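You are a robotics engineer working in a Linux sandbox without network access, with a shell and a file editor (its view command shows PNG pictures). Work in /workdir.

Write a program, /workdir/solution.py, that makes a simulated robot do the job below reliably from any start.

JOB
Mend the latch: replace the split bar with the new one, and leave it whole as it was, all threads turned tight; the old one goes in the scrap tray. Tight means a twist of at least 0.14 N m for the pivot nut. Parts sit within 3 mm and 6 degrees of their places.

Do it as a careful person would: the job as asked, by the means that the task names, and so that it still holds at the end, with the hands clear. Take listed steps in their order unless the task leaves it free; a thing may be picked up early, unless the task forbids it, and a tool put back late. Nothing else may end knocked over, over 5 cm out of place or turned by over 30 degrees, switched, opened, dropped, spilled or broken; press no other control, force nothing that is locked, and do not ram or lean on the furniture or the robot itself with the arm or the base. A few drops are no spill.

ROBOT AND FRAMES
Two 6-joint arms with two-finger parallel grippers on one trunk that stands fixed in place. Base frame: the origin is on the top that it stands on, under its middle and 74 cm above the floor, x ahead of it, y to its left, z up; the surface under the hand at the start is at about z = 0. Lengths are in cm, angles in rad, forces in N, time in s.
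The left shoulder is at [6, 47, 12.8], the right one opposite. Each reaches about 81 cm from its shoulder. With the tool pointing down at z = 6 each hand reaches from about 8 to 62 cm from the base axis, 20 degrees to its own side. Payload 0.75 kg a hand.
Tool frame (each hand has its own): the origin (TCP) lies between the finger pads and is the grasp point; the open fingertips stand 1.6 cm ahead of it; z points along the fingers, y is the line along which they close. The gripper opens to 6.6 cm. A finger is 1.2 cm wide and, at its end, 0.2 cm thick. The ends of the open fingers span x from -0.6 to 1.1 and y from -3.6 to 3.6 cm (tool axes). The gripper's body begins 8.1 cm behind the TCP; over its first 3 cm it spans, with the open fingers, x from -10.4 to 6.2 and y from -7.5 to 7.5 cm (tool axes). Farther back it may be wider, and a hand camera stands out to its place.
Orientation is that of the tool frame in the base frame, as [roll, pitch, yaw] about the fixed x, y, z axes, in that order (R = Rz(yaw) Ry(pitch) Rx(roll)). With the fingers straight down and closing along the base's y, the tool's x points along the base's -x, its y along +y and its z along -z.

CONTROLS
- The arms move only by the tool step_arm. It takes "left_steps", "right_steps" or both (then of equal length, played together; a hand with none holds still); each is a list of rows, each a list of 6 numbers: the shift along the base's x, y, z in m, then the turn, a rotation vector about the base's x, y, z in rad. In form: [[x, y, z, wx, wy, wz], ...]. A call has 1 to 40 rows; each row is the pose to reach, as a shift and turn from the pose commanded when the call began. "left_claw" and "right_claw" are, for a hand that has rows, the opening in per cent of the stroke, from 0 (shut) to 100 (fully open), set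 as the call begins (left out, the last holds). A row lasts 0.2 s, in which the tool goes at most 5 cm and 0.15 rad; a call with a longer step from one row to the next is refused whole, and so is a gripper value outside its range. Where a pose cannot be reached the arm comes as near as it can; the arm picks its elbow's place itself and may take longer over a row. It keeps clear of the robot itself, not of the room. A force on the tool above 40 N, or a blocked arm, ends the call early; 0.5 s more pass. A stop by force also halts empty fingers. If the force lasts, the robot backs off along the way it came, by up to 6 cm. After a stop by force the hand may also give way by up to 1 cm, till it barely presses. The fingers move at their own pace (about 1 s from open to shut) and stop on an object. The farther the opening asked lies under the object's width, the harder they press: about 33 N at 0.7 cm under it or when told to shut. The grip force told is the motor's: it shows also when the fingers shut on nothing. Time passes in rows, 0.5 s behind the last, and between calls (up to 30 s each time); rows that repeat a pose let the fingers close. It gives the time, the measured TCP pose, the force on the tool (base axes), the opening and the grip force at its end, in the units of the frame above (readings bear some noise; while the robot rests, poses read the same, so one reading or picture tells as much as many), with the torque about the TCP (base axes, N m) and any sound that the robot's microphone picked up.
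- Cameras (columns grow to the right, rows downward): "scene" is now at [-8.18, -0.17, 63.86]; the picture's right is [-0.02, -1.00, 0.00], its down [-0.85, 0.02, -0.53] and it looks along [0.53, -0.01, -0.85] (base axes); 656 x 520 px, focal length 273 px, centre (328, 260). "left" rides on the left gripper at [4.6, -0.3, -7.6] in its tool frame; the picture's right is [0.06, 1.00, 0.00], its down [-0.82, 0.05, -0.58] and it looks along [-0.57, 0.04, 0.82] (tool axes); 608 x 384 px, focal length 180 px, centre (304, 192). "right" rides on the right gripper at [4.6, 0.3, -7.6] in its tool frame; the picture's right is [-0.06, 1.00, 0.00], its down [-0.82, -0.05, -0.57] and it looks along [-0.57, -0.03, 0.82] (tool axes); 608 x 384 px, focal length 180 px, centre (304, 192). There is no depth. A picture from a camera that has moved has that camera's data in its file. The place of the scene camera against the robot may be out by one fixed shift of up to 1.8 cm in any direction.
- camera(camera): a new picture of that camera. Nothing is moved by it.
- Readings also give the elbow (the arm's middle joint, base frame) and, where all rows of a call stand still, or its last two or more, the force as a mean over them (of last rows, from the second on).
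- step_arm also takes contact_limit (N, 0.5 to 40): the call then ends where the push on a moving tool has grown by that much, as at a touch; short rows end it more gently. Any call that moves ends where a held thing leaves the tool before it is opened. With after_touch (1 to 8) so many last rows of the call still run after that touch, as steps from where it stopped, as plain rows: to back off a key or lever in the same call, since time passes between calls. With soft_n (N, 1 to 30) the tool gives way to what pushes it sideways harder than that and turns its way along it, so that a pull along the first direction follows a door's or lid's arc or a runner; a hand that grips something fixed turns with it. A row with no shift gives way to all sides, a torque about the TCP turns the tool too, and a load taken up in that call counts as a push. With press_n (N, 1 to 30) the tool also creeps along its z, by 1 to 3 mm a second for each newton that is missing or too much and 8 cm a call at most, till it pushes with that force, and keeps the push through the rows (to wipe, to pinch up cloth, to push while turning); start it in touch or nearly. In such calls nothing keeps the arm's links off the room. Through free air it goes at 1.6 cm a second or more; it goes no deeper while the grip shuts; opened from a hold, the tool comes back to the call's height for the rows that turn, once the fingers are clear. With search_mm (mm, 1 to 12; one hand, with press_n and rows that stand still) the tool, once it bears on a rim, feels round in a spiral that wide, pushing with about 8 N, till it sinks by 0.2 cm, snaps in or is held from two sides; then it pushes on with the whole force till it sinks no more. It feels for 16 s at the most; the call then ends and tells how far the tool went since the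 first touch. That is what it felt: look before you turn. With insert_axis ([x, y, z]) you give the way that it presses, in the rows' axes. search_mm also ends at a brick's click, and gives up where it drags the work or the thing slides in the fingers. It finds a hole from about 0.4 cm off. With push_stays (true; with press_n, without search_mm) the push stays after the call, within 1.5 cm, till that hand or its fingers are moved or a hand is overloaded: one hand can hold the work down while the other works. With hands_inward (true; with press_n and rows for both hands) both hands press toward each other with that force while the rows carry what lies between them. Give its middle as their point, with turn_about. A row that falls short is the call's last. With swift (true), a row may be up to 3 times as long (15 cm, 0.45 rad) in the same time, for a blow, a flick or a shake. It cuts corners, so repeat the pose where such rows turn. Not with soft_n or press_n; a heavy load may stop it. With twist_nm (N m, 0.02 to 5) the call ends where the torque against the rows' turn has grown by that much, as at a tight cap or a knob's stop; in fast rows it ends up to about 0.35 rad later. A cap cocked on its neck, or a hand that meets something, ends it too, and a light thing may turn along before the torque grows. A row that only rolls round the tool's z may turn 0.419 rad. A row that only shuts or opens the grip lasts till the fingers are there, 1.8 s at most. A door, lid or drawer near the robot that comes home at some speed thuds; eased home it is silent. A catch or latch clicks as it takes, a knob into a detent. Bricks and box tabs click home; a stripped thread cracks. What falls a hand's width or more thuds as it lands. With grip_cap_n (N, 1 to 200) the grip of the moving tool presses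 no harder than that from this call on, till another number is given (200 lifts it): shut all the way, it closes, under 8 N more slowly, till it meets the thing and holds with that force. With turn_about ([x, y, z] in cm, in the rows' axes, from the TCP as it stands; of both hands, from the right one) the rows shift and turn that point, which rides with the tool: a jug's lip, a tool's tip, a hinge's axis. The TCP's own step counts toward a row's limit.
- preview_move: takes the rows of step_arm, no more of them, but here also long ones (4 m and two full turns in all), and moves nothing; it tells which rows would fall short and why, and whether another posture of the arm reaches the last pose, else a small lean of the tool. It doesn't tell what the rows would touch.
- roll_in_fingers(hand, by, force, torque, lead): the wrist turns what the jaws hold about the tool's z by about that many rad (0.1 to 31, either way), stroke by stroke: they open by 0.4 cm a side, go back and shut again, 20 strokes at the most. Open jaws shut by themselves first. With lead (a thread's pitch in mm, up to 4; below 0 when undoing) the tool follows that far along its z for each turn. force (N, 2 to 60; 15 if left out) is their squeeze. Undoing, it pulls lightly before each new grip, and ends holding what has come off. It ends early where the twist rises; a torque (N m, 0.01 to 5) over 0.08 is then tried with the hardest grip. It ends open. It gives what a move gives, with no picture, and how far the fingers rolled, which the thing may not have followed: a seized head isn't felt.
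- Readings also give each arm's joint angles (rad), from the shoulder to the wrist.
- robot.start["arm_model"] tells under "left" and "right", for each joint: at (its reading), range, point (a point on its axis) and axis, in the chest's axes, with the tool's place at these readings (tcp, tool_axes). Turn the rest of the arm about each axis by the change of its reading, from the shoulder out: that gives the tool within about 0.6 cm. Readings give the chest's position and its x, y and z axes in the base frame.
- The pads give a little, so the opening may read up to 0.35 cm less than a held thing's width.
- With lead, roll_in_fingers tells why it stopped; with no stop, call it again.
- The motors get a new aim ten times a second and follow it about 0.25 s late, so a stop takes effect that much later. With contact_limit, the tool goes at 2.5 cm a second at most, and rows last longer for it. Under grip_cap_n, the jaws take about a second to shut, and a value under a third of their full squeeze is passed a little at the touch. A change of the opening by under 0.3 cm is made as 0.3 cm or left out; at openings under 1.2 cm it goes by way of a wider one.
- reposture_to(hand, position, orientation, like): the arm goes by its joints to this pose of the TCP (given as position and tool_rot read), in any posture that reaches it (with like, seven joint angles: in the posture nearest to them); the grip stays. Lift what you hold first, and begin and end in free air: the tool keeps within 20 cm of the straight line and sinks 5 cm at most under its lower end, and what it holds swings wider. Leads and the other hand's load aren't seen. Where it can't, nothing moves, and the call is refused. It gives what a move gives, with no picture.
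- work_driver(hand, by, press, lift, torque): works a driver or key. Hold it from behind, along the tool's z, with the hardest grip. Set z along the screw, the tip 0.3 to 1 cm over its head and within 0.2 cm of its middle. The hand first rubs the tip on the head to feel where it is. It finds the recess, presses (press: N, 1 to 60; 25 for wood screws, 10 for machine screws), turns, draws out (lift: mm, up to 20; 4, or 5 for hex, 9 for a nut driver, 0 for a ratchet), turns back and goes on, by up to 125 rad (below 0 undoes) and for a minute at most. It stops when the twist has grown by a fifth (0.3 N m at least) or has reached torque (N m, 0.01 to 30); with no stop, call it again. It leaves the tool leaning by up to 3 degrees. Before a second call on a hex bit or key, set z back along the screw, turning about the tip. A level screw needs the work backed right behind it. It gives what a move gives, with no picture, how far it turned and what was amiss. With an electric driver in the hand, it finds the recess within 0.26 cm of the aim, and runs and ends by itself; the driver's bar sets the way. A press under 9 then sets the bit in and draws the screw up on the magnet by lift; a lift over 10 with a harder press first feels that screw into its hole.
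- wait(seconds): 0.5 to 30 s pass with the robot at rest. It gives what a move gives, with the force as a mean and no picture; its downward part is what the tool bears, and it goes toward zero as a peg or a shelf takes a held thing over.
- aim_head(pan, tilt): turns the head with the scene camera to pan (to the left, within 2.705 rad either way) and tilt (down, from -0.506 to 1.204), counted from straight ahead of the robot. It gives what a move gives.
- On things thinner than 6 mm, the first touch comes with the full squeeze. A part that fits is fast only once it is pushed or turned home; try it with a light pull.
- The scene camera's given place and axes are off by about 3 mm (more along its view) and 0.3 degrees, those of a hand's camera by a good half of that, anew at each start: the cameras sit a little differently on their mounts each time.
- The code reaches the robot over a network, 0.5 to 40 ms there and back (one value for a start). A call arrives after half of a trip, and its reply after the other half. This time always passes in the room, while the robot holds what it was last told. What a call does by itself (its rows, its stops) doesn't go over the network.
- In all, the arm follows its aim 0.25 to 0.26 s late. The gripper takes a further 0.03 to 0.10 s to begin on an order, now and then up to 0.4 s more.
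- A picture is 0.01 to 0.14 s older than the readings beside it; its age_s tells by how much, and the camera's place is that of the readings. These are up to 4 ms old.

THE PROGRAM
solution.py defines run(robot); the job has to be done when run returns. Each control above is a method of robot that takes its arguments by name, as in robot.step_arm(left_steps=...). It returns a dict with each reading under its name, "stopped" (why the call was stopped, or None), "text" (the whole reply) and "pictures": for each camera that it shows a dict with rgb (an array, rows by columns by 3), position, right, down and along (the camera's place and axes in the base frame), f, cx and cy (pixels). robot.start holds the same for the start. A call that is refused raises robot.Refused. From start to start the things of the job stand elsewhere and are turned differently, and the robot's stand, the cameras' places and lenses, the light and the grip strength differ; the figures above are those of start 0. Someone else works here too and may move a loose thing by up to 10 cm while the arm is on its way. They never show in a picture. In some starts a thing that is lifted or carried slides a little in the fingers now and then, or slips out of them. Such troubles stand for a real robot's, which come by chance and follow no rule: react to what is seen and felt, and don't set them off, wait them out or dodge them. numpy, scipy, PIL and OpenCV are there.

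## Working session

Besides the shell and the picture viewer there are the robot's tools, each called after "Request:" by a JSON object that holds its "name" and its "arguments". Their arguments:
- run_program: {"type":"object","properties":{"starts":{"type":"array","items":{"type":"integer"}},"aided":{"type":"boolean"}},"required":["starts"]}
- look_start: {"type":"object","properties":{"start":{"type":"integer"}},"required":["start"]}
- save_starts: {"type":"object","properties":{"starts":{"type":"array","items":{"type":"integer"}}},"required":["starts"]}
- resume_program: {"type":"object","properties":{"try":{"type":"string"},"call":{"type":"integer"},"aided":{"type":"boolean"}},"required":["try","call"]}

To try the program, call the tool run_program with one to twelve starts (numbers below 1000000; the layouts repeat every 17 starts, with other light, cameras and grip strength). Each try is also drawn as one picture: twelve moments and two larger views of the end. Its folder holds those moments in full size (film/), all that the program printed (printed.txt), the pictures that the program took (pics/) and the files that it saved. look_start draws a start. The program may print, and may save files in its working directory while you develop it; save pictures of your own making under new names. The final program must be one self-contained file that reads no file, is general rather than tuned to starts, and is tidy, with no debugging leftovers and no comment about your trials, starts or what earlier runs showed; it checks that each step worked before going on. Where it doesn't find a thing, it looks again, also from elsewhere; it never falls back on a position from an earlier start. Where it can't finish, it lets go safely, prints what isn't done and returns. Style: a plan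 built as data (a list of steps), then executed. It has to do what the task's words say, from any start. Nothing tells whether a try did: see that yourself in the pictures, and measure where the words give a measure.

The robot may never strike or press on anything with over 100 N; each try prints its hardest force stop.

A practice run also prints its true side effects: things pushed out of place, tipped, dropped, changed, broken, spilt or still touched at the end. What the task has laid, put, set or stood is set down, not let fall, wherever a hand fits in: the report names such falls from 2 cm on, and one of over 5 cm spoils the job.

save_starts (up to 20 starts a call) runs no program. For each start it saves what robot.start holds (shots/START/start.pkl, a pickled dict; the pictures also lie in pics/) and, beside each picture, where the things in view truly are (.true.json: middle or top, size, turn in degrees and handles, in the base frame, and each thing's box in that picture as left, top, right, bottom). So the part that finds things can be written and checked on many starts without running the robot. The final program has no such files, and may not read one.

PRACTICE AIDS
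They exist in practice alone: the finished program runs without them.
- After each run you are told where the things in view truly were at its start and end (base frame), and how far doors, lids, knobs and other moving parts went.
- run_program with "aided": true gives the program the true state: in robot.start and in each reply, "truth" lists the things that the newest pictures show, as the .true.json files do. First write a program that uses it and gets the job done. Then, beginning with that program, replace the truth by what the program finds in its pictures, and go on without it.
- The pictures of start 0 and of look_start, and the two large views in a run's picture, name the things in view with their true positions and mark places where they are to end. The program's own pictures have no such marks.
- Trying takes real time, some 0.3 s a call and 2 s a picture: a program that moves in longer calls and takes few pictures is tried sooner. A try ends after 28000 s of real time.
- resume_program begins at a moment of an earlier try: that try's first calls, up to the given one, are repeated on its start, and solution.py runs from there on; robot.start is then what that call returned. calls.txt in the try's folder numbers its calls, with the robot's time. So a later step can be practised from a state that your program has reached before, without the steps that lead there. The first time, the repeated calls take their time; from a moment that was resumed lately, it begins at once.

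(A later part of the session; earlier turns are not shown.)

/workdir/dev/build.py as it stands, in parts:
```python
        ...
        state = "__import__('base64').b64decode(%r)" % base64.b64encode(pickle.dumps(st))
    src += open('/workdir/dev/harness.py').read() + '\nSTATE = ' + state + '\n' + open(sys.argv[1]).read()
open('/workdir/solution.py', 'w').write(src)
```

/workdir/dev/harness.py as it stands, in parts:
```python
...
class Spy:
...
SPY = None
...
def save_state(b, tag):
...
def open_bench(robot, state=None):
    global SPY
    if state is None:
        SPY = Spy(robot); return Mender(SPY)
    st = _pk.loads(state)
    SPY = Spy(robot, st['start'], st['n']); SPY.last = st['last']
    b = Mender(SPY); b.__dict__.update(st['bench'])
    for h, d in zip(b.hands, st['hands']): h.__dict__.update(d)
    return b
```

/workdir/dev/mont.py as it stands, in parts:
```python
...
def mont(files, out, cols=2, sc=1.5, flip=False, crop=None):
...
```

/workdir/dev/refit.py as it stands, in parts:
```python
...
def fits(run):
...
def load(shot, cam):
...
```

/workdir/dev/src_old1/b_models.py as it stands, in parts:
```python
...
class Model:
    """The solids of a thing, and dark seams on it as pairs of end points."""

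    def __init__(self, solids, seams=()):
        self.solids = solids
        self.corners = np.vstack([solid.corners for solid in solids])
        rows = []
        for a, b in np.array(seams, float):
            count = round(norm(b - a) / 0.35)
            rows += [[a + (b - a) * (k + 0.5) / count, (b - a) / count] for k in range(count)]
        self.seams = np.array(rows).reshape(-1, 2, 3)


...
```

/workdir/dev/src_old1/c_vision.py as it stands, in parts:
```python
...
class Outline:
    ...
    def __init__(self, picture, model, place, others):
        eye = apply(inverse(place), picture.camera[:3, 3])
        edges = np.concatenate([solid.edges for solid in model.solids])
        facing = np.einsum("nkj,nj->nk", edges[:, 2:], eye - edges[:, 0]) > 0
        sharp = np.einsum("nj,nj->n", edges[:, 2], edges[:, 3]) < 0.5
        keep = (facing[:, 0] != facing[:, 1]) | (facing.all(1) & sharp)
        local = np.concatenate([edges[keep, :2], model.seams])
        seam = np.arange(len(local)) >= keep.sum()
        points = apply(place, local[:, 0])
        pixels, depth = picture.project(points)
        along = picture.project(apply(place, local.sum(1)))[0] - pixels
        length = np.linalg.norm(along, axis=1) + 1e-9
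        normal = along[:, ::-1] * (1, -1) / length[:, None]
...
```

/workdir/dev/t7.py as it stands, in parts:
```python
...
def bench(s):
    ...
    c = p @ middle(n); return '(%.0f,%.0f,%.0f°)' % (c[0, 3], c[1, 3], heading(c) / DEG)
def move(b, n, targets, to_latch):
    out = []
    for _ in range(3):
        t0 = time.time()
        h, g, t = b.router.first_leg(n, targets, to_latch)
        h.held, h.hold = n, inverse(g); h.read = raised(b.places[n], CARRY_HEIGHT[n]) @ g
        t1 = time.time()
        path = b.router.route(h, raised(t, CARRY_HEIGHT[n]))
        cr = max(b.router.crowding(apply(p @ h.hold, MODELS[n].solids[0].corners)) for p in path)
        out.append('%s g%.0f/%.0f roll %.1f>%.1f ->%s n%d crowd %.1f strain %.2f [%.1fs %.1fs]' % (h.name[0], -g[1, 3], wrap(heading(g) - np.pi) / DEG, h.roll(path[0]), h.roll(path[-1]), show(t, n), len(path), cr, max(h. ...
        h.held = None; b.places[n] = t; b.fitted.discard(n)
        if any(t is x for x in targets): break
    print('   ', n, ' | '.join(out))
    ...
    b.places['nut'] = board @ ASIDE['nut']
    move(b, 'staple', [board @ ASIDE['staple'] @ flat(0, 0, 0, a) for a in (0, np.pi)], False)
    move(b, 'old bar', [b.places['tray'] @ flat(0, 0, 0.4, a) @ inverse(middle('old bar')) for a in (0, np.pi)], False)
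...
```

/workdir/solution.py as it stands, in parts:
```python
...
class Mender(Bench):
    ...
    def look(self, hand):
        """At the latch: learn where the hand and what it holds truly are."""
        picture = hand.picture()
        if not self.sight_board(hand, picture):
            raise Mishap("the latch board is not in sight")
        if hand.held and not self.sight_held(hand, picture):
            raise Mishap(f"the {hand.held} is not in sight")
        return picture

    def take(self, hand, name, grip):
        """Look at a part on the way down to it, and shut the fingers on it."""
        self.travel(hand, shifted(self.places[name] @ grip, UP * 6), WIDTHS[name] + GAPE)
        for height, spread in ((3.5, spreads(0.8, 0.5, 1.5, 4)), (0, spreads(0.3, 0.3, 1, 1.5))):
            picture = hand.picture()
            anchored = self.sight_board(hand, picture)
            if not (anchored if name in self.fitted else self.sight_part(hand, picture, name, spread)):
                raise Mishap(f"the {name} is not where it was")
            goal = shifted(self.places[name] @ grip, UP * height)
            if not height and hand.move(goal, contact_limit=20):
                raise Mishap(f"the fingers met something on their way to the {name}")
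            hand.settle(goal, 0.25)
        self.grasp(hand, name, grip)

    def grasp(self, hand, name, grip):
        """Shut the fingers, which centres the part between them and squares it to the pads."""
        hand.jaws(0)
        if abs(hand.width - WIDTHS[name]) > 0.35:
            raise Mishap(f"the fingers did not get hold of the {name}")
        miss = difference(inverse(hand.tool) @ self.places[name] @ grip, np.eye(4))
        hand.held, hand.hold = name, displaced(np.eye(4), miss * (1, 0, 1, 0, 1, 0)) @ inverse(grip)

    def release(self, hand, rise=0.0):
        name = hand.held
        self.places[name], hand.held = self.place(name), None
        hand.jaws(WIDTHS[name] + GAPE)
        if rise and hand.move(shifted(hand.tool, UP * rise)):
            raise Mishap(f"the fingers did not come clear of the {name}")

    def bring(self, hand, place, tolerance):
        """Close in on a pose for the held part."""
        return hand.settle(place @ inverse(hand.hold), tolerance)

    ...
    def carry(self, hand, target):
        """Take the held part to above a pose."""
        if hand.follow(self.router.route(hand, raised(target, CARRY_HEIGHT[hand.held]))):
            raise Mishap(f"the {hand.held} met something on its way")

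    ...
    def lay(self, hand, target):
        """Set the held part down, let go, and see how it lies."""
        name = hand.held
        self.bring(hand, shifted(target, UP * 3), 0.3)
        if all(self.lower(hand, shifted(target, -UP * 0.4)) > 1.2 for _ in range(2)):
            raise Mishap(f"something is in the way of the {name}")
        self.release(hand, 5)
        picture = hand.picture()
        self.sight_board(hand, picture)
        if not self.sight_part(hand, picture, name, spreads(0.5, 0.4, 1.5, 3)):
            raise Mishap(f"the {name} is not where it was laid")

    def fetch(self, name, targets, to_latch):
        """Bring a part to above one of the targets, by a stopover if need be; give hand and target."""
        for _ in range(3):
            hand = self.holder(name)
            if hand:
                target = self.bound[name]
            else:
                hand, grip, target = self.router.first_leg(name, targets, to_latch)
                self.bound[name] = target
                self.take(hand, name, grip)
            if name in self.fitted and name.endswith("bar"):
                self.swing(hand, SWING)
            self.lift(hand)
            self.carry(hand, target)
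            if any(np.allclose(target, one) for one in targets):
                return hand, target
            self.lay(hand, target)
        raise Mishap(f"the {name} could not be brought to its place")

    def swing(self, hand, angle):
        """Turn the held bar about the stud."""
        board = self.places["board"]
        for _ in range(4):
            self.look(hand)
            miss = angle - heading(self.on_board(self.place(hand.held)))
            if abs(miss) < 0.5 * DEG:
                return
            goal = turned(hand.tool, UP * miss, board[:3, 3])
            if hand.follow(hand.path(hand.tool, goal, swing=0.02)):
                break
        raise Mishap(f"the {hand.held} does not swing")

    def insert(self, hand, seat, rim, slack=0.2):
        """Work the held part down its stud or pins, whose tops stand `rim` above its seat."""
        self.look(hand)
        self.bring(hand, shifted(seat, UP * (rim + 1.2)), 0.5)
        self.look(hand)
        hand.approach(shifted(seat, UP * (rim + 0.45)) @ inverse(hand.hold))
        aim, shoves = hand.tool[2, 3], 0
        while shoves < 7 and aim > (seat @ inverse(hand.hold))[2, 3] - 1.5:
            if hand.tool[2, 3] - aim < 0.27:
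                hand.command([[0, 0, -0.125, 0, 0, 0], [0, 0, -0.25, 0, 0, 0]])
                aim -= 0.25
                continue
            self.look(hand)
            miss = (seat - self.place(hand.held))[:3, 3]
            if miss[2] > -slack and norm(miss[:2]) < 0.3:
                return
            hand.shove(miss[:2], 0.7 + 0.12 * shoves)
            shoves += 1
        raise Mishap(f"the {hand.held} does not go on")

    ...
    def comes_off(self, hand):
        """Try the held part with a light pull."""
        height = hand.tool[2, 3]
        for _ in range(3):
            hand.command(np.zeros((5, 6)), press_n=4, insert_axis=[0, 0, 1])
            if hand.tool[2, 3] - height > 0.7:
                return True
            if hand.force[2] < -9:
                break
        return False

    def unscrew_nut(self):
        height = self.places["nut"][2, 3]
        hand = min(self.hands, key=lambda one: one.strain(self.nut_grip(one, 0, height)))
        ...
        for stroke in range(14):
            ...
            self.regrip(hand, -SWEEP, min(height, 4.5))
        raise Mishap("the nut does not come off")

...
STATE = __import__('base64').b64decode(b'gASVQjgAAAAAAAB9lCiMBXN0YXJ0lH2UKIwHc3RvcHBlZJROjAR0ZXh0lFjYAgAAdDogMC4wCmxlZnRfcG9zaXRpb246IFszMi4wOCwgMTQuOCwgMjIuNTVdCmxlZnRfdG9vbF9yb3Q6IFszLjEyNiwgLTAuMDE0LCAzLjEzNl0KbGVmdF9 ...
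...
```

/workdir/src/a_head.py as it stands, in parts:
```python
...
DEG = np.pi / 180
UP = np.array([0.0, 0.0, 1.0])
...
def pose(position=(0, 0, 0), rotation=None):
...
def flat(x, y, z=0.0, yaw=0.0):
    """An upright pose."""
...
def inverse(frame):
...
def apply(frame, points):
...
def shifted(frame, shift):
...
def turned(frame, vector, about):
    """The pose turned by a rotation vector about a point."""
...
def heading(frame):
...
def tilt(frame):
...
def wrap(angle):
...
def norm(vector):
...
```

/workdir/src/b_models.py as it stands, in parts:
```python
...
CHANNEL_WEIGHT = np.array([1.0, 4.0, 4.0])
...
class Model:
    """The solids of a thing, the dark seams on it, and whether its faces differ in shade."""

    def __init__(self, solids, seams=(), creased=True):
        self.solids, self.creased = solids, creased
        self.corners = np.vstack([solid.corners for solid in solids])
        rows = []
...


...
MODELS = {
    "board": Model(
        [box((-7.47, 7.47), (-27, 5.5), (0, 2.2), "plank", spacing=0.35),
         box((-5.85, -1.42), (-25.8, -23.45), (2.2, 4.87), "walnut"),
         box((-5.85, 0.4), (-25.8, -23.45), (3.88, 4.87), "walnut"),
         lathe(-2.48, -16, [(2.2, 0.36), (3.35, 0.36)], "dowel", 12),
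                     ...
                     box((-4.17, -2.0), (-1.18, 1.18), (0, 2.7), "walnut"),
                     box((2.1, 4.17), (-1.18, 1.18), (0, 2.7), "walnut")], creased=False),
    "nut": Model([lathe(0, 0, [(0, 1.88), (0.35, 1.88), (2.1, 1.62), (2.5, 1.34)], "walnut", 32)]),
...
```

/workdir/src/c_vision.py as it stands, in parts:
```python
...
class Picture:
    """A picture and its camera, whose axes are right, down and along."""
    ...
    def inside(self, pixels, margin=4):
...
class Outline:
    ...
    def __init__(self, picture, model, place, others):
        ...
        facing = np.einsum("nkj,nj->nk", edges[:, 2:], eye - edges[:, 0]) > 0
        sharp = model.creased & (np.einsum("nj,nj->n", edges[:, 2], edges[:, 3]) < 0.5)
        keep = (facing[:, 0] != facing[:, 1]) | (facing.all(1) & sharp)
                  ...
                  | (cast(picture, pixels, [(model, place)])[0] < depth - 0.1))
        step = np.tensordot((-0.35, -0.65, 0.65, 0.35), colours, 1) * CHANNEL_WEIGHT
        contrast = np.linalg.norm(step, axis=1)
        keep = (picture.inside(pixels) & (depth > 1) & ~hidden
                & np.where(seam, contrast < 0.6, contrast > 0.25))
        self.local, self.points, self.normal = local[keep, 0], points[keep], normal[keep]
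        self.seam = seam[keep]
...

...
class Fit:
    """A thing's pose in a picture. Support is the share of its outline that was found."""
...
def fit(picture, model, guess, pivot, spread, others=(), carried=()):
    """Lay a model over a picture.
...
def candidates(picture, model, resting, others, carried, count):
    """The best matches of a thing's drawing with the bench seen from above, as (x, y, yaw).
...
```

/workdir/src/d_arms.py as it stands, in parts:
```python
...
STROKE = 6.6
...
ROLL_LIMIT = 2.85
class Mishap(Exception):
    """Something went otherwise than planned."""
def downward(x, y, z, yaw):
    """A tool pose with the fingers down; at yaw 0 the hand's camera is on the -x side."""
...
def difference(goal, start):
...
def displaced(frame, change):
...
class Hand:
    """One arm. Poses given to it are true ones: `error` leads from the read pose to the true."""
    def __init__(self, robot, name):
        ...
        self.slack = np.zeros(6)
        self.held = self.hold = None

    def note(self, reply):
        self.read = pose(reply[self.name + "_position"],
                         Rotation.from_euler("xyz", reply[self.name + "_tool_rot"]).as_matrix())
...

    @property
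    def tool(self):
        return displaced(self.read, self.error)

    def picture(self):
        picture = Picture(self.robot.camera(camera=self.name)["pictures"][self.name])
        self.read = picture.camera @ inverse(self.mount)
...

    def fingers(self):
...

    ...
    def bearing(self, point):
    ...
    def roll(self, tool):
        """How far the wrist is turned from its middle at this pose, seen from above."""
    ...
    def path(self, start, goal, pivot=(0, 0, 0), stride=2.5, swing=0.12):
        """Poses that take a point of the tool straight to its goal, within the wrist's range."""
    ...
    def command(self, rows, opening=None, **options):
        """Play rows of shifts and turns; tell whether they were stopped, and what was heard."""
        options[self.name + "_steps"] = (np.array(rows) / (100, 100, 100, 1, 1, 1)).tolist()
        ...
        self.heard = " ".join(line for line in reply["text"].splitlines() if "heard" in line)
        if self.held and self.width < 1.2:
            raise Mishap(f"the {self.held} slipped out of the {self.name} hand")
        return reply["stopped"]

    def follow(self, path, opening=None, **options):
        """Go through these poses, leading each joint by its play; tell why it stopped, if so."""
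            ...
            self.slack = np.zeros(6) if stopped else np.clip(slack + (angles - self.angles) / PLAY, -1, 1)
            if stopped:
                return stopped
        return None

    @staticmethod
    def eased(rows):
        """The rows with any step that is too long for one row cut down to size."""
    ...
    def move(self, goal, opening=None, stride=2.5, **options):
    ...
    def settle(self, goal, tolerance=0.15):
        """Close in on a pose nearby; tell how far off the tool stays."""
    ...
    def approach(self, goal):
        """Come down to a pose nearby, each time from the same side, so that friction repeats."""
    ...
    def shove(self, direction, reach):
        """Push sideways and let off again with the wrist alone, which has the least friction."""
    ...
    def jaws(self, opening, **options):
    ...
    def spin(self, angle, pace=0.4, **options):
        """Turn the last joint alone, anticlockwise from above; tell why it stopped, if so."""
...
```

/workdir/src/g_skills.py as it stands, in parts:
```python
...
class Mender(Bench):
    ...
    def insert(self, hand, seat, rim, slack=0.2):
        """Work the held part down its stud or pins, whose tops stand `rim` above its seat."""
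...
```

View /workdir/v/a.png

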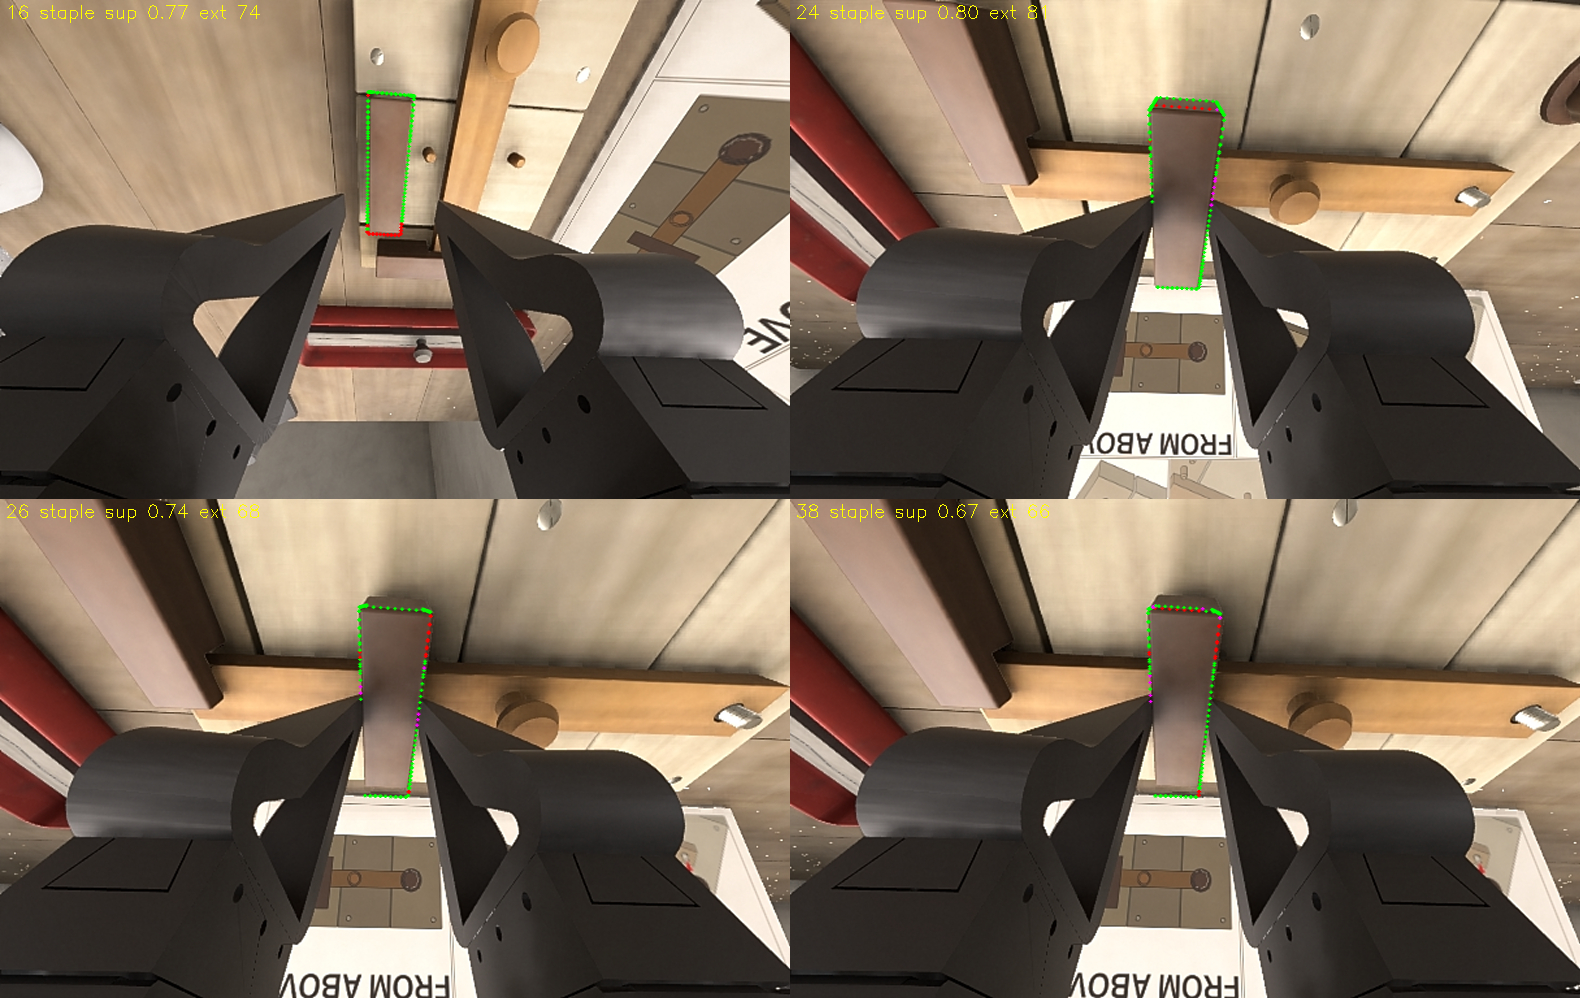

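```bash
cd /workdir && python3 - <<'EOF'
p='src/c_vision.py'; s=open(p).read()
s=s.replace('''        step = np.tensordot((-0.35, -0.65, 0.65, 0.35), colours, 1) * CHANNEL_WEIGHT
        contrast = np.linalg.norm(step, axis=1)
        keep = (picture.inside(pixels) & (depth > 1) & ~hidden
                & np.where(seam, contrast < 0.6, contrast > 0.25))
''','''        step, wide_step = (colours[[2, 3]] - colours[[1, 0]]) * CHANNEL_WEIGHT
        contrast = np.linalg.norm(step, axis=1)
        distinct = (contrast > 0.25) & (np.einsum("nk,nk->n", step, step + wide_step) > 0.4 * contrast)
        keep = picture.inside(pixels) & (depth > 1) & ~hidden & np.where(seam, contrast < 0.6, distinct)
''')
s=s.replace('''sharp = model.creased & (np.einsum("nj,nj->n", edges[:, 2], edges[:, 3]) < 0.5)''','''sharp = np.einsum("nj,nj->n", edges[:, 2], edges[:, 3]) < 0.5''')
open(p,'w').write(s)
p='src/b_models.py'; s=open(p).read()
s=s.replace('''    """The solids of a thing, the dark seams on it, and whether its faces differ in shade."""

    def __init__(self, solids, seams=(), creased=True):
        self.solids, self.creased = solids, creased
''','''    """The solids of a thing, and dark seams on it as pairs of end points."""

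    def __init__(self, solids, seams=()):
        self.solids = solids
''').replace(", creased=False","")
open(p,'w').write(s)
EOF
for n in "new bar" "old bar" nut board tray; do echo == $n; python3 dev/refit.py "$n" runs/012_start1 runs/014_start1 runs/019_start1 runs/020_start1 | awk '{printf "%s/%s ", $3, $5} END {print ""}'; done; python3 dev/refit.py staple runs/012_start1 runs/019_start1
cat > dev/t11.py <<'EOF'
import sys; sys.path.insert(0,'dev')
from refit import *
for f, shot, cam, name, guess, pivot, spread, others, carried in list(fits('runs/012_start1'))+list(fits('runs/019_start1')):
    if name!='staple': continue
    d,key,pic=load(shot,cam); t={x['name']:x for x in d['truth']}
    board=[p for m,p in others if m is MODELS['board']][0]
    off=np.array(t['latch keeper']['centre'])-(-2.7,-24.6,3.6)-board[:3,3]
    T=t['latch staple']; true=flat(*(np.array(T['centre'])-off-(0,0,1.37)),(T['yaw']+90)*DEG)
    if abs(wrap(heading(true)-heading(guess)))>2: true=true@flat(0,0,0,np.pi)
    out=[]
    for sp in ((0.2,0.15,0.12,.7*DEG,1*DEG,1*DEG),(0.8,0.5,0.5,2*DEG,4*DEG,3*DEG)):
        r=fit(pic,MODELS[name],true,pivot,sp,others)
        out.append('sup %.2f err %s tilt %.1f'%(r.support,(r.pose-true)[:3,3],tilt(r.pose)/DEG))
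    print(f[-22:],T['tilt'],' | '.join(out))
EOF
python3 dev/t11.py
```

```text
== new bar
0.88/106 0.89/112 0.94/110 0.92/102 0.99/33 0.87/107 0.90/105 0.94/109 0.95/109 0.95/108 0.95/109 0.95/109 0.93/104 0.95/108 0.95/109 0.95/107 0.96/103 
== old bar
0.82/93 0.83/99 0.95/110 0.97/119 0.85/143 0.87/104 0.88/100 0.95/108 0.97/111 
== nut
1.00/29 0.98/34 0.72/23 0.77/25 0.80/26 0.81/26 0.74/25 0.74/24 0.77/25 0.77/25 0.83/27 0.82/24 0.78/26 0.80/26 0.81/24 0.73/24 
== board
0.98/269 0.93/234 0.91/184 0.94/105 0.94/167 0.97/171 0.98/179 0.95/152 0.94/128 0.99/122 0.81/95 0.84/139 0.80/154 0.88/213 0.70/103 0.79/38 0.64/14 0.80/41 0.98/119 1.00/96 1.00/106 0.61/150 0.79/182 0.85/15 0.82/56 0.99/119 0.98/122 0.98/117 0.99/117 0.99/118 0.98/119 0.96/117 0.96/117 0.96/133 0.97/191 0.96/160 0.93/166 0.88/112 0.94/247 0.92/193 0.84/155 0.83/154 0.81/153 0.81/152 0.78/149 0.78/150 0.75/146 0.95/244 0.97/121 0.96/115 0.94/98 1.00/112 1.00/97 1.00/97 0.99/97 1.00/98 1.00/99 1.00/99 1.00/95 1.00/95 1.00/96 1.00/93 1.00/93 1.00/117 
== tray
0.99/77 
012_start1/fit_004.pkl sup 0.94 ext  90 err [-0.12  0.06  0.06] yaw -89.7 (true -90.0) tilt 0.3 (true 1)
012_start1/fit_006.pkl sup 0.96 ext  80 err [-0.13 -0.04 -0.07] yaw -180.7 (true 180.0) tilt 2.6 (true 2)
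012_start1/fit_008.pkl sup 0.85 ext  96 err [-0.07  0.19  0.29] yaw -180.3 (true 180.0) tilt 0.8 (true 0)
019_start1/fit_016.pkl sup 0.88 ext  86 err [-0.08  0.22  0.43] yaw -180.4 (true 180.0) tilt 2.2 (true 0)
019_start1/fit_018.pkl sup 0.86 ext 105 err [-0.08  0.24  0.26] yaw -180.4 (true 180.0) tilt 2.8 (true 0)
019_start1/fit_020.pkl sup 0.97 ext  86 err [ 0.   -0.   -0.03] yaw -179.7 (true -180.0) tilt 1.8 (true 1)
019_start1/fit_022.pkl sup 0.90 ext  92 err [-0.01  0.04 -0.03] yaw -89.8 (true -90.0) tilt 3.2 (true 2)
019_start1/fit_024.pkl sup 0.92 ext  93 err [0.04 0.09 0.06] yaw -90.0 (true -90.0) tilt 0.2 (true 1)
019_start1/fit_026.pkl sup 0.70 ext  67 err [0.11 0.09 0.12] yaw -90.7 (true -91.0) tilt 7.0 (true 1)
019_start1/fit_028.pkl sup 0.75 ext  62 err [0.11 0.1  0.17] yaw -90.8 (true -91.0) tilt 6.0 (true 1)
019_start1/fit_030.pkl sup 0.76 ext  74 err [0.14 0.07 0.08] yaw -90.7 (true -91.0) tilt 7.3 (true 1)
019_start1/fit_032.pkl sup 0.74 ext  62 err [0.16 0.09 0.1 ] yaw -90.6 (true -91.0) tilt 6.4 (true 1)
019_start1/fit_034.pkl sup 0.73 ext  64 err [0.16 0.08 0.15] yaw -90.3 (true -90.0) tilt 7.5 (true 1)
019_start1/fit_036.pkl sup 0.74 ext  74 err [0.16 0.06 0.14] yaw -90.1 (true -90.0) tilt 7.5 (true 1)
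019_start1/fit_038.pkl sup 0.72 ext  73 err [0.22 0.07 0.07] yaw -90.3 (true -90.0) tilt 7.7 (true 0)
019_start1/fit_040.pkl sup 0.77 ext  74 err [ 0.09 -0.02 -0.27] yaw -90.2 (true -90.0) tilt 3.8 (true 0)
012_start1/fit_004.pkl 1 sup 0.95 err [-0.1   0.06  0.08] tilt 0.3 | sup 0.95 err [-0.1   0.06  0.08] tilt 0.5
012_start1/fit_006.pkl 2 sup 0.95 err [-0.07 -0.03 -0.04] tilt 0.2 | sup 0.95 err [-0.08 -0.03 -0.05] tilt 0.2
012_start1/fit_008.pkl 0 sup 0.85 err [-0.07  0.18  0.15] tilt 0.5 | sup 0.85 err [-0.07  0.17  0.33] tilt 0.8
019_start1/fit_016.pkl 0 sup 0.88 err [-0.08  0.17  0.09] tilt 0.5 | sup 0.88 err [-0.09  0.16  0.41] tilt 2.3
019_start1/fit_018.pkl 0 sup 0.84 err [-0.08  0.15  0.14] tilt 0.2 | sup 0.86 err [-0.08  0.17  0.2 ] tilt 2.5
019_start1/fit_020.pkl 1 sup 0.97 err [-0.01  0.02 -0.02] tilt 1.4 | sup 0.97 err [-0.02  0.04 -0.04] tilt 2.0
019_start1/fit_022.pkl 2 sup 0.88 err [-0.03  0.03 -0.07] tilt 2.1 | sup 0.89 err [-0.08  0.04 -0.02] tilt 3.0
019_start1/fit_024.pkl 1 sup 0.92 err [0.05 0.09 0.06] tilt 0.0 | sup 0.92 err [0.04 0.08 0.08] tilt 0.3
019_start1/fit_026.pkl 1 sup 0.65 err [-0.12  0.16 -0.03] tilt 0.2 | sup 0.66 err [-0.12  0.17 -0.08] tilt 0.4
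019_start1/fit_028.pkl 1 sup 0.64 err [-0.12  0.17 -0.03] tilt 0.1 | sup 0.64 err [-0.13  0.18 -0.08] tilt 0.4
019_start1/fit_030.pkl 1 sup 0.64 err [-0.08  0.15 -0.06] tilt 0.1 | sup 0.76 err [0.29 0.09 0.19] tilt 4.5
019_start1/fit_032.pkl 1 sup 0.64 err [-0.08  0.16 -0.05] tilt 0.1 | sup 0.74 err [0.32 0.09 0.1 ] tilt 7.4
019_start1/fit_034.pkl 1 sup 0.67 err [-0.07  0.16  0.  ] tilt 0.1 | sup 0.67 err [-0.07  0.16  0.01] tilt 0.2
019_start1/fit_036.pkl 1 sup 0.67 err [-0.08  0.15 -0.  ] tilt 0.3 | sup 0.66 err [-0.08  0.16 -0.04] tilt 0.5
019_start1/fit_038.pkl 0 sup 0.68 err [-0.06  0.16 -0.  ] tilt 0.5 | sup 0.67 err [-0.1   0.17 -0.06] tilt 1.4
019_start1/fit_040.pkl 0 sup 0.89 err [-0.    0.02 -0.04] tilt 1.1 | sup 0.89 err [-0.05  0.03  0.02] tilt 1.8
```

```bash
cd /workdir && cat > dev/t12.py <<'EOF'
import sys; sys.path.insert(0,'dev')
from refit import *
from mont import mont
ims=[]
for f, shot, cam, name, guess, pivot, spread, others, carried in list(fits('runs/019_start1')):
    if name!='staple' or f[-7:-4] not in ('024','030','038'): continue
    d,key,pic=load(shot,cam); t={x['name']:x for x in d['truth']}
    board=[p for m,p in others if m is MODELS['board']][0]
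    off=np.array(t['latch keeper']['centre'])-(-2.7,-24.6,3.6)-board[:3,3]
    T=t['latch staple']; true=flat(*(np.array(T['centre'])-off-(0,0,1.37)),(T['yaw']+90)*DEG)
    if abs(wrap(heading(true)-heading(guess)))>2: true=true@flat(0,0,0,np.pi)
    r=fit(pic,MODELS[name],true,pivot,(0.2,0.15,0.12,.7*DEG,1*DEG,1*DEG),others)
    sc=5;x0,y0=255,60
    im=cv2.resize(np.clip(pic.rgb[y0:y0+180,x0:x0+95,::-1]-6,0,255).astype('u1'),None,fx=sc,fy=sc,interpolation=cv2.INTER_CUBIC)
    o, px, dist, st, miss = r.debug
    for p, n, d, s, m in zip(px, o.normal, dist, st, miss):
        q = (p + n * (d - m) -(x0,y0)+ .5) * sc - .5
        cv2.circle(im, tuple(q.astype(int)), 3, (0, 255, 0) if s > .5 and abs(m) < 1.3 else ((0, 0, 255) if s <= .5 else (255, 0, 255)), -1)
    ims.append(im)
mont(ims,'v/a.png',3,1)
EOF
python3 dev/t12.py
```

```text
(no output)
```

View /workdir/v/a.png

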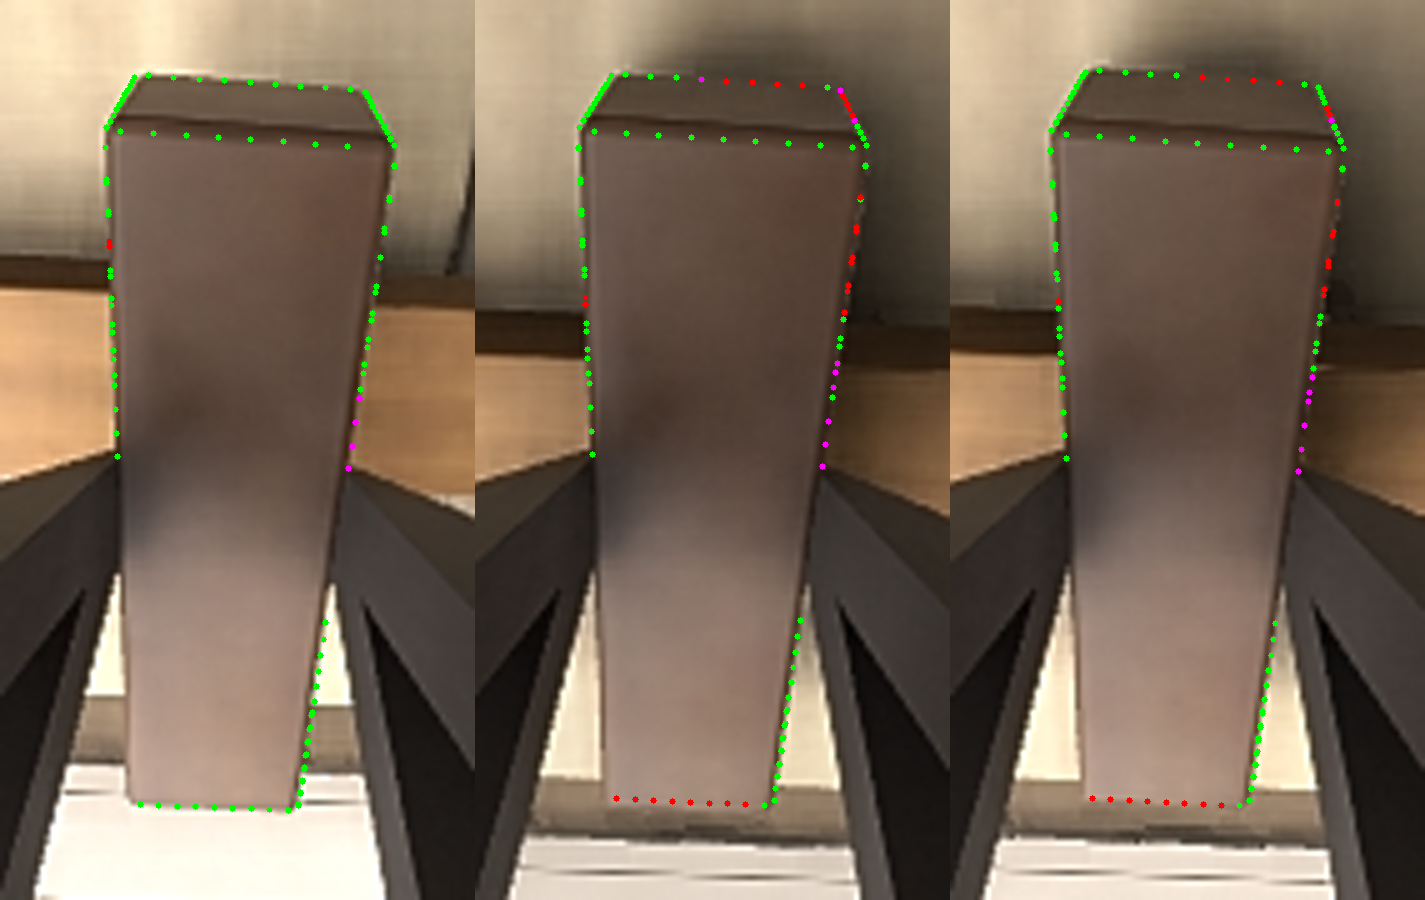

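```bash
cd /workdir && python3 - <<'EOF'
p='src/d_arms.py'; s=open(p).read()
s=s.replace('''        self.held = self.hold = None

''','''        self.held = self.hold = None
        self.heard = ""

''')
s=s.replace('''        """Play rows of shifts and turns; tell whether they were stopped, and what was heard."""''','''        """Play rows of shifts and turns; tell why they were stopped, if so."""''')
s=s.replace('''        if self.held and self.width < 1.2:
            raise Mishap(f"the {self.held} slipped out of the {self.name} hand")
''','''        if self.emptied:
            raise Mishap(f"the {self.held} slipped out of the {self.name} hand")
''')
s=s.replace('''    def picture(self):
''','''    @property
    def emptied(self):
        return self.held is not None and self.width < 1.2

    def picture(self):
''')
s=s.replace('''            if stopped:
                return stopped
        return None

    @staticmethod
    def eased''','''            if stopped or norm(difference(goal, self.read)[:3]) > 4:
                return stopped or "it fell short"
        return None

    @staticmethod
    def eased''')
open(p,'w').write(s)
EOF
cat > src/e_bench.py <<'EOF'

# ---------------------------------------------------------------- the bench and what lies on it

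BOARD_TOP = 2.2
SEATS = {"old bar": flat(0, 0, BOARD_TOP), "new bar": flat(0, 0, BOARD_TOP),
         "staple": flat(0.62, -16, BOARD_TOP), "nut": flat(0, 0, 3.68)}
WIDTHS = {"old bar": 2.8, "new bar": 2.8, "staple": 2.4, "nut": 3.0}
TRAVEL_HEIGHT = 11.0
HEAD_AIMS = [(0.0, 1.0), (0.4, 1.15), (-0.4, 1.15), (0.0, 0.8)]
LOOKOUTS = [(30, 10), (30, -10), (18, 25), (18, -25), (36, 30), (36, -30)]


def middle(name):
    """The pose of the middle of a thing's underside, in its own frame."""
    corners = MODELS[name].corners
    return flat(*(corners.min(0) + corners.max(0))[:2] / 2)


def footprint(name, place, height=0.6):
    """Points all over a thing, at this height above its underside."""
    low, high = MODELS[name].corners.min(0), MODELS[name].corners.max(0)
    return apply(place, [(x, y, height) for x in np.linspace(low[0], high[0], 3)
                         for y in np.linspace(low[1], high[1], 19)])


def clearance(points, things):
    """About how far the points stay from the things."""
    least = np.inf
    for model, place in things:
        local = apply(inverse(place), points)
        for solid in model.solids:
            least = min(least, (local @ solid.planes[:, :3].T + solid.planes[:, 3]).max(1).min())
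    return least


def spreads(shift, rise, lean, yaw):
    return (shift, shift, rise, lean * DEG, lean * DEG, yaw * DEG)


def likelier(first, second):
    """The first fit, unless the picture bears out the second much better."""
    return second if second.support > first.support + 0.15 else first


class Bench:
    """Where things are believed to be, and the looking that keeps the belief true."""

    def __init__(self, robot):
        self.robot = robot
        self.hands = [Hand(robot, "left"), Hand(robot, "right")]
        self.places = {}
        self.last_seen = {}
        self.fitted = {"old bar", "staple", "nut"}
        self.scene_error = np.eye(4)

    def holder(self, name):
        return next((hand for hand in self.hands if hand.held == name), None)

    def place(self, name):
        hand = self.holder(name)
        return hand.tool @ hand.hold if hand else self.places[name]

    def on_board(self, name):
        """A part's pose in the board's frame."""
        return inverse(self.places["board"]) @ self.place(name)

    def unseated(self, name):
        """How far a part is from its seat: across, and upward."""
        miss = (self.on_board(name) - SEATS[name])[:3, 3]
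        return norm(miss[:2]), miss[2]

    def things(self, *but):
        return [(MODELS[name], self.place(name)) for name in self.places if name not in but]

    def forget(self, name):
        self.last_seen[name] = (self.places.pop(name) @ middle(name))[:2, 3]
        self.fitted.discard(name)

    def park(self, hand):
        goal = downward(24, 36 * hand.side, 25, 0)
        if norm(difference(goal, hand.tool)[:3]) > 4:
            above = shifted(hand.tool, UP * np.clip(25 - hand.tool[2, 3], 0, 8))
            if hand.follow(hand.path(hand.tool, above) + hand.path(above, goal, stride=4)):
                raise Mishap(f"the {hand.name} hand did not get back")

    def travel(self, hand, goal, opening=None):
        """Take the empty hand up, across and down to a pose, with the other one out of the way."""
        for other in self.hands:
            if other is not hand:
                self.park(other)
        corners = [hand.tool] + [shifted(frame, UP * max(0, TRAVEL_HEIGHT - frame[2, 3]))
                                 for frame in (hand.tool, goal)] + [goal]
        path = [frame for a, b in zip(corners, corners[1:]) for frame in hand.path(a, b, stride=3.5)]
        if hand.follow(path, opening):
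            raise Mishap(f"the {hand.name} hand did not get through")

    # Checking what is expected in a hand's picture.

    def sight_board(self, hand, picture):
        """Learn from the board where the hand truly is; tell whether the board was seen."""
        board = self.places["board"]
        with_hand = hand.fingers() + ([(MODELS[hand.held], self.place(hand.held))] if hand.held else [])
        found = Fit(None)
        for spread in (spreads(0.35, 0.3, 1.2, 1.2), spreads(1.0, 0.8, 3, 3))[not hand.sighted:]:
            if found.support < 0.85:
                found = likelier(found, fit(picture, MODELS["board"], board, pose(hand.tool[:3, 3]),
                                            spread, with_hand, self.things("board", hand.held)))
        if found.support < 0.65 or found.extent < 50:
            return False
        hand.error = difference(board @ inverse(found.pose) @ hand.tool, hand.read)
        hand.sighted = True
        picture.camera = hand.tool @ hand.mount
        return True

    def sight_held(self, hand, picture):
        """Learn how the held part lies in the fingers; tell whether it was seen."""
        name = hand.held
        droop = 4 if name.endswith("bar") else 1
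        found = Fit(None)
        for spread in ((0.25, 0.15, 0.15, 0.8 * DEG, droop * DEG, 1 * DEG),
                       (0.9, 0.2, 0.6, 1.5 * DEG, (4 + droop) * DEG, 1.5 * DEG)):
            if found.support < 0.85:
                found = likelier(found, fit(picture, MODELS[name], self.place(name), hand.tool,
                                            spread, hand.fingers() + self.things(name)))
        if found.support < 0.5:
            return False
        hand.hold = inverse(hand.tool) @ found.pose
        return True

    def sight_part(self, hand, name, doubt=1.0):
        """Take a picture and learn where a loose thing lies; tell how far it was from the belief."""
        picture = hand.picture()
        rise, lean = (0.12, 0.5) if self.sight_board(hand, picture) else (0.5, 1.5)
        guess = self.places[name]
        pivot, others = guess @ middle(name), hand.fingers() + self.things(name)
        found = fit(picture, MODELS[name], guess, pivot,
                    spreads(0.7 * doubt, rise, lean, 3.5 * doubt), others)
        if found.support < 0.85:
            found = likelier(found, max(
                fit(picture, MODELS[name], guess, pivot, spreads(1.2, 0.8, 4, 6), others),
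                self.best_match(picture, name, hand), key=lambda one: one.support))
        if found.support < 0.6:
            self.forget(name)
            raise Mishap(f"the {name} is not where it was")
        self.places[name] = found.pose
        corners = MODELS[name].corners
        return np.linalg.norm(apply(found.pose, corners) - apply(guess, corners), axis=1).max()

    # Searching.

    def restings(self, picture, name, x, y, yaw):
        """Where a thing's middle may be that seems to lie here on the bench: on it, or on something."""
        if name not in SEATS:
            yield flat(x, y, 0, yaw)
            return
        eye, others = picture.camera[:3, 3], self.things(name)
        for level in (0, BOARD_TOP, 4.2):
            spot = flat(*(eye + ((x, y, 1) - eye) * (1 - level / (eye[2] - 1)))[:2], 0, yaw)
            points = footprint(name, spot @ inverse(middle(name)), 0.1)
            ground = next((z for z in np.arange(0, 7, 0.2) if clearance(points + UP * z, others) > 0), 7)
            if level == 0 or abs(ground - level) < 1.2:
                yield shifted(spot, UP * (ground if abs(ground - level) < 1.2 else 0))

    def best_match(self, picture, name, hand=None):
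        """The likeliest pose of a thing anywhere in a picture."""
        model, resting = MODELS[name], inverse(middle(name))
        others = self.things(name) + (hand.fingers() if hand else [])
        riders = [(MODELS[part], SEATS[part]) for part in sorted(self.fitted) if name == "board"]
        spread = spreads(1, 0.5, 2, 4) if hand else spreads(1, 1 if riders else 0.2, 0.4, 2)
        best = Fit(None)
        for x, y, yaw in candidates(picture, model, resting, others, riders, 3):
            for turn in (0,) if name in ("nut", "staple", "tray") else (0, np.pi):
                for pivot in self.restings(picture, name, x, y, yaw + turn):
                    found = fit(picture, model, pivot @ resting, pivot, spread, others,
                                [(part, pivot @ resting @ seat) for part, seat in riders])
                    if found.extent > (12 if hand else 4) and found.support > best.support:
                        best = found
            if best.support > 0.85:
                break
        return best

    def overview(self, aim):
        """A picture from the head, with the empty hands out of the way."""
        for hand in self.hands:
            if not any(one.held for one in self.hands):
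                self.park(hand)
        self.robot.aim_head(pan=aim[0], tilt=aim[1])
        picture = Picture(self.robot.camera(camera="scene")["pictures"]["scene"])
        picture.camera = self.scene_error @ picture.camera
        return picture

    def close_view(self, spot):
        """The nearer hand and its picture of the bench round a spot."""
        hand = self.hands[0 if spot[1] > 0 else 1]
        toward = np.array([*spot, 0]) - hand.shoulder * (1, 1, 0)
        stand = hand.shoulder + toward * np.clip(norm(toward) + 5, 22, 50) / norm(toward)
        self.travel(hand, downward(*stand[:2], 20, hand.bearing(stand)), STROKE)
        picture = hand.picture()
        self.sight_board(hand, picture)
        return hand, picture

    def views(self, name):
        """Pictures from one place after another, each with the hand that took it."""
        busy = [hand for hand in self.hands if hand.held]
        if name in self.last_seen:
            yield (busy[0], busy[0].picture()) if busy else self.close_view(self.last_seen[name])
        for aim in HEAD_AIMS[:3]:
            yield None, self.overview(aim)
        for spot in [] if busy else LOOKOUTS:
            yield self.close_view(spot)

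    def locate(self, name):
        """Search for a thing, unless its place is known."""
        if name in self.places:
            return
        for hand, picture in self.views(name):
            found = self.best_match(picture, name, hand)
            if found.support > 0.72:
                self.places[name] = found.pose
                if name in SEATS and self.unseated(name)[0] < 0.5 and self.unseated(name)[1] < 2.2:
                    self.fitted.add(name)
                return
        raise Mishap(f"the {name} is nowhere to be seen")

    def survey(self):
        """Find the latch board, which gives the frame for all else, then the tray and the new bar."""
        for aim in HEAD_AIMS:
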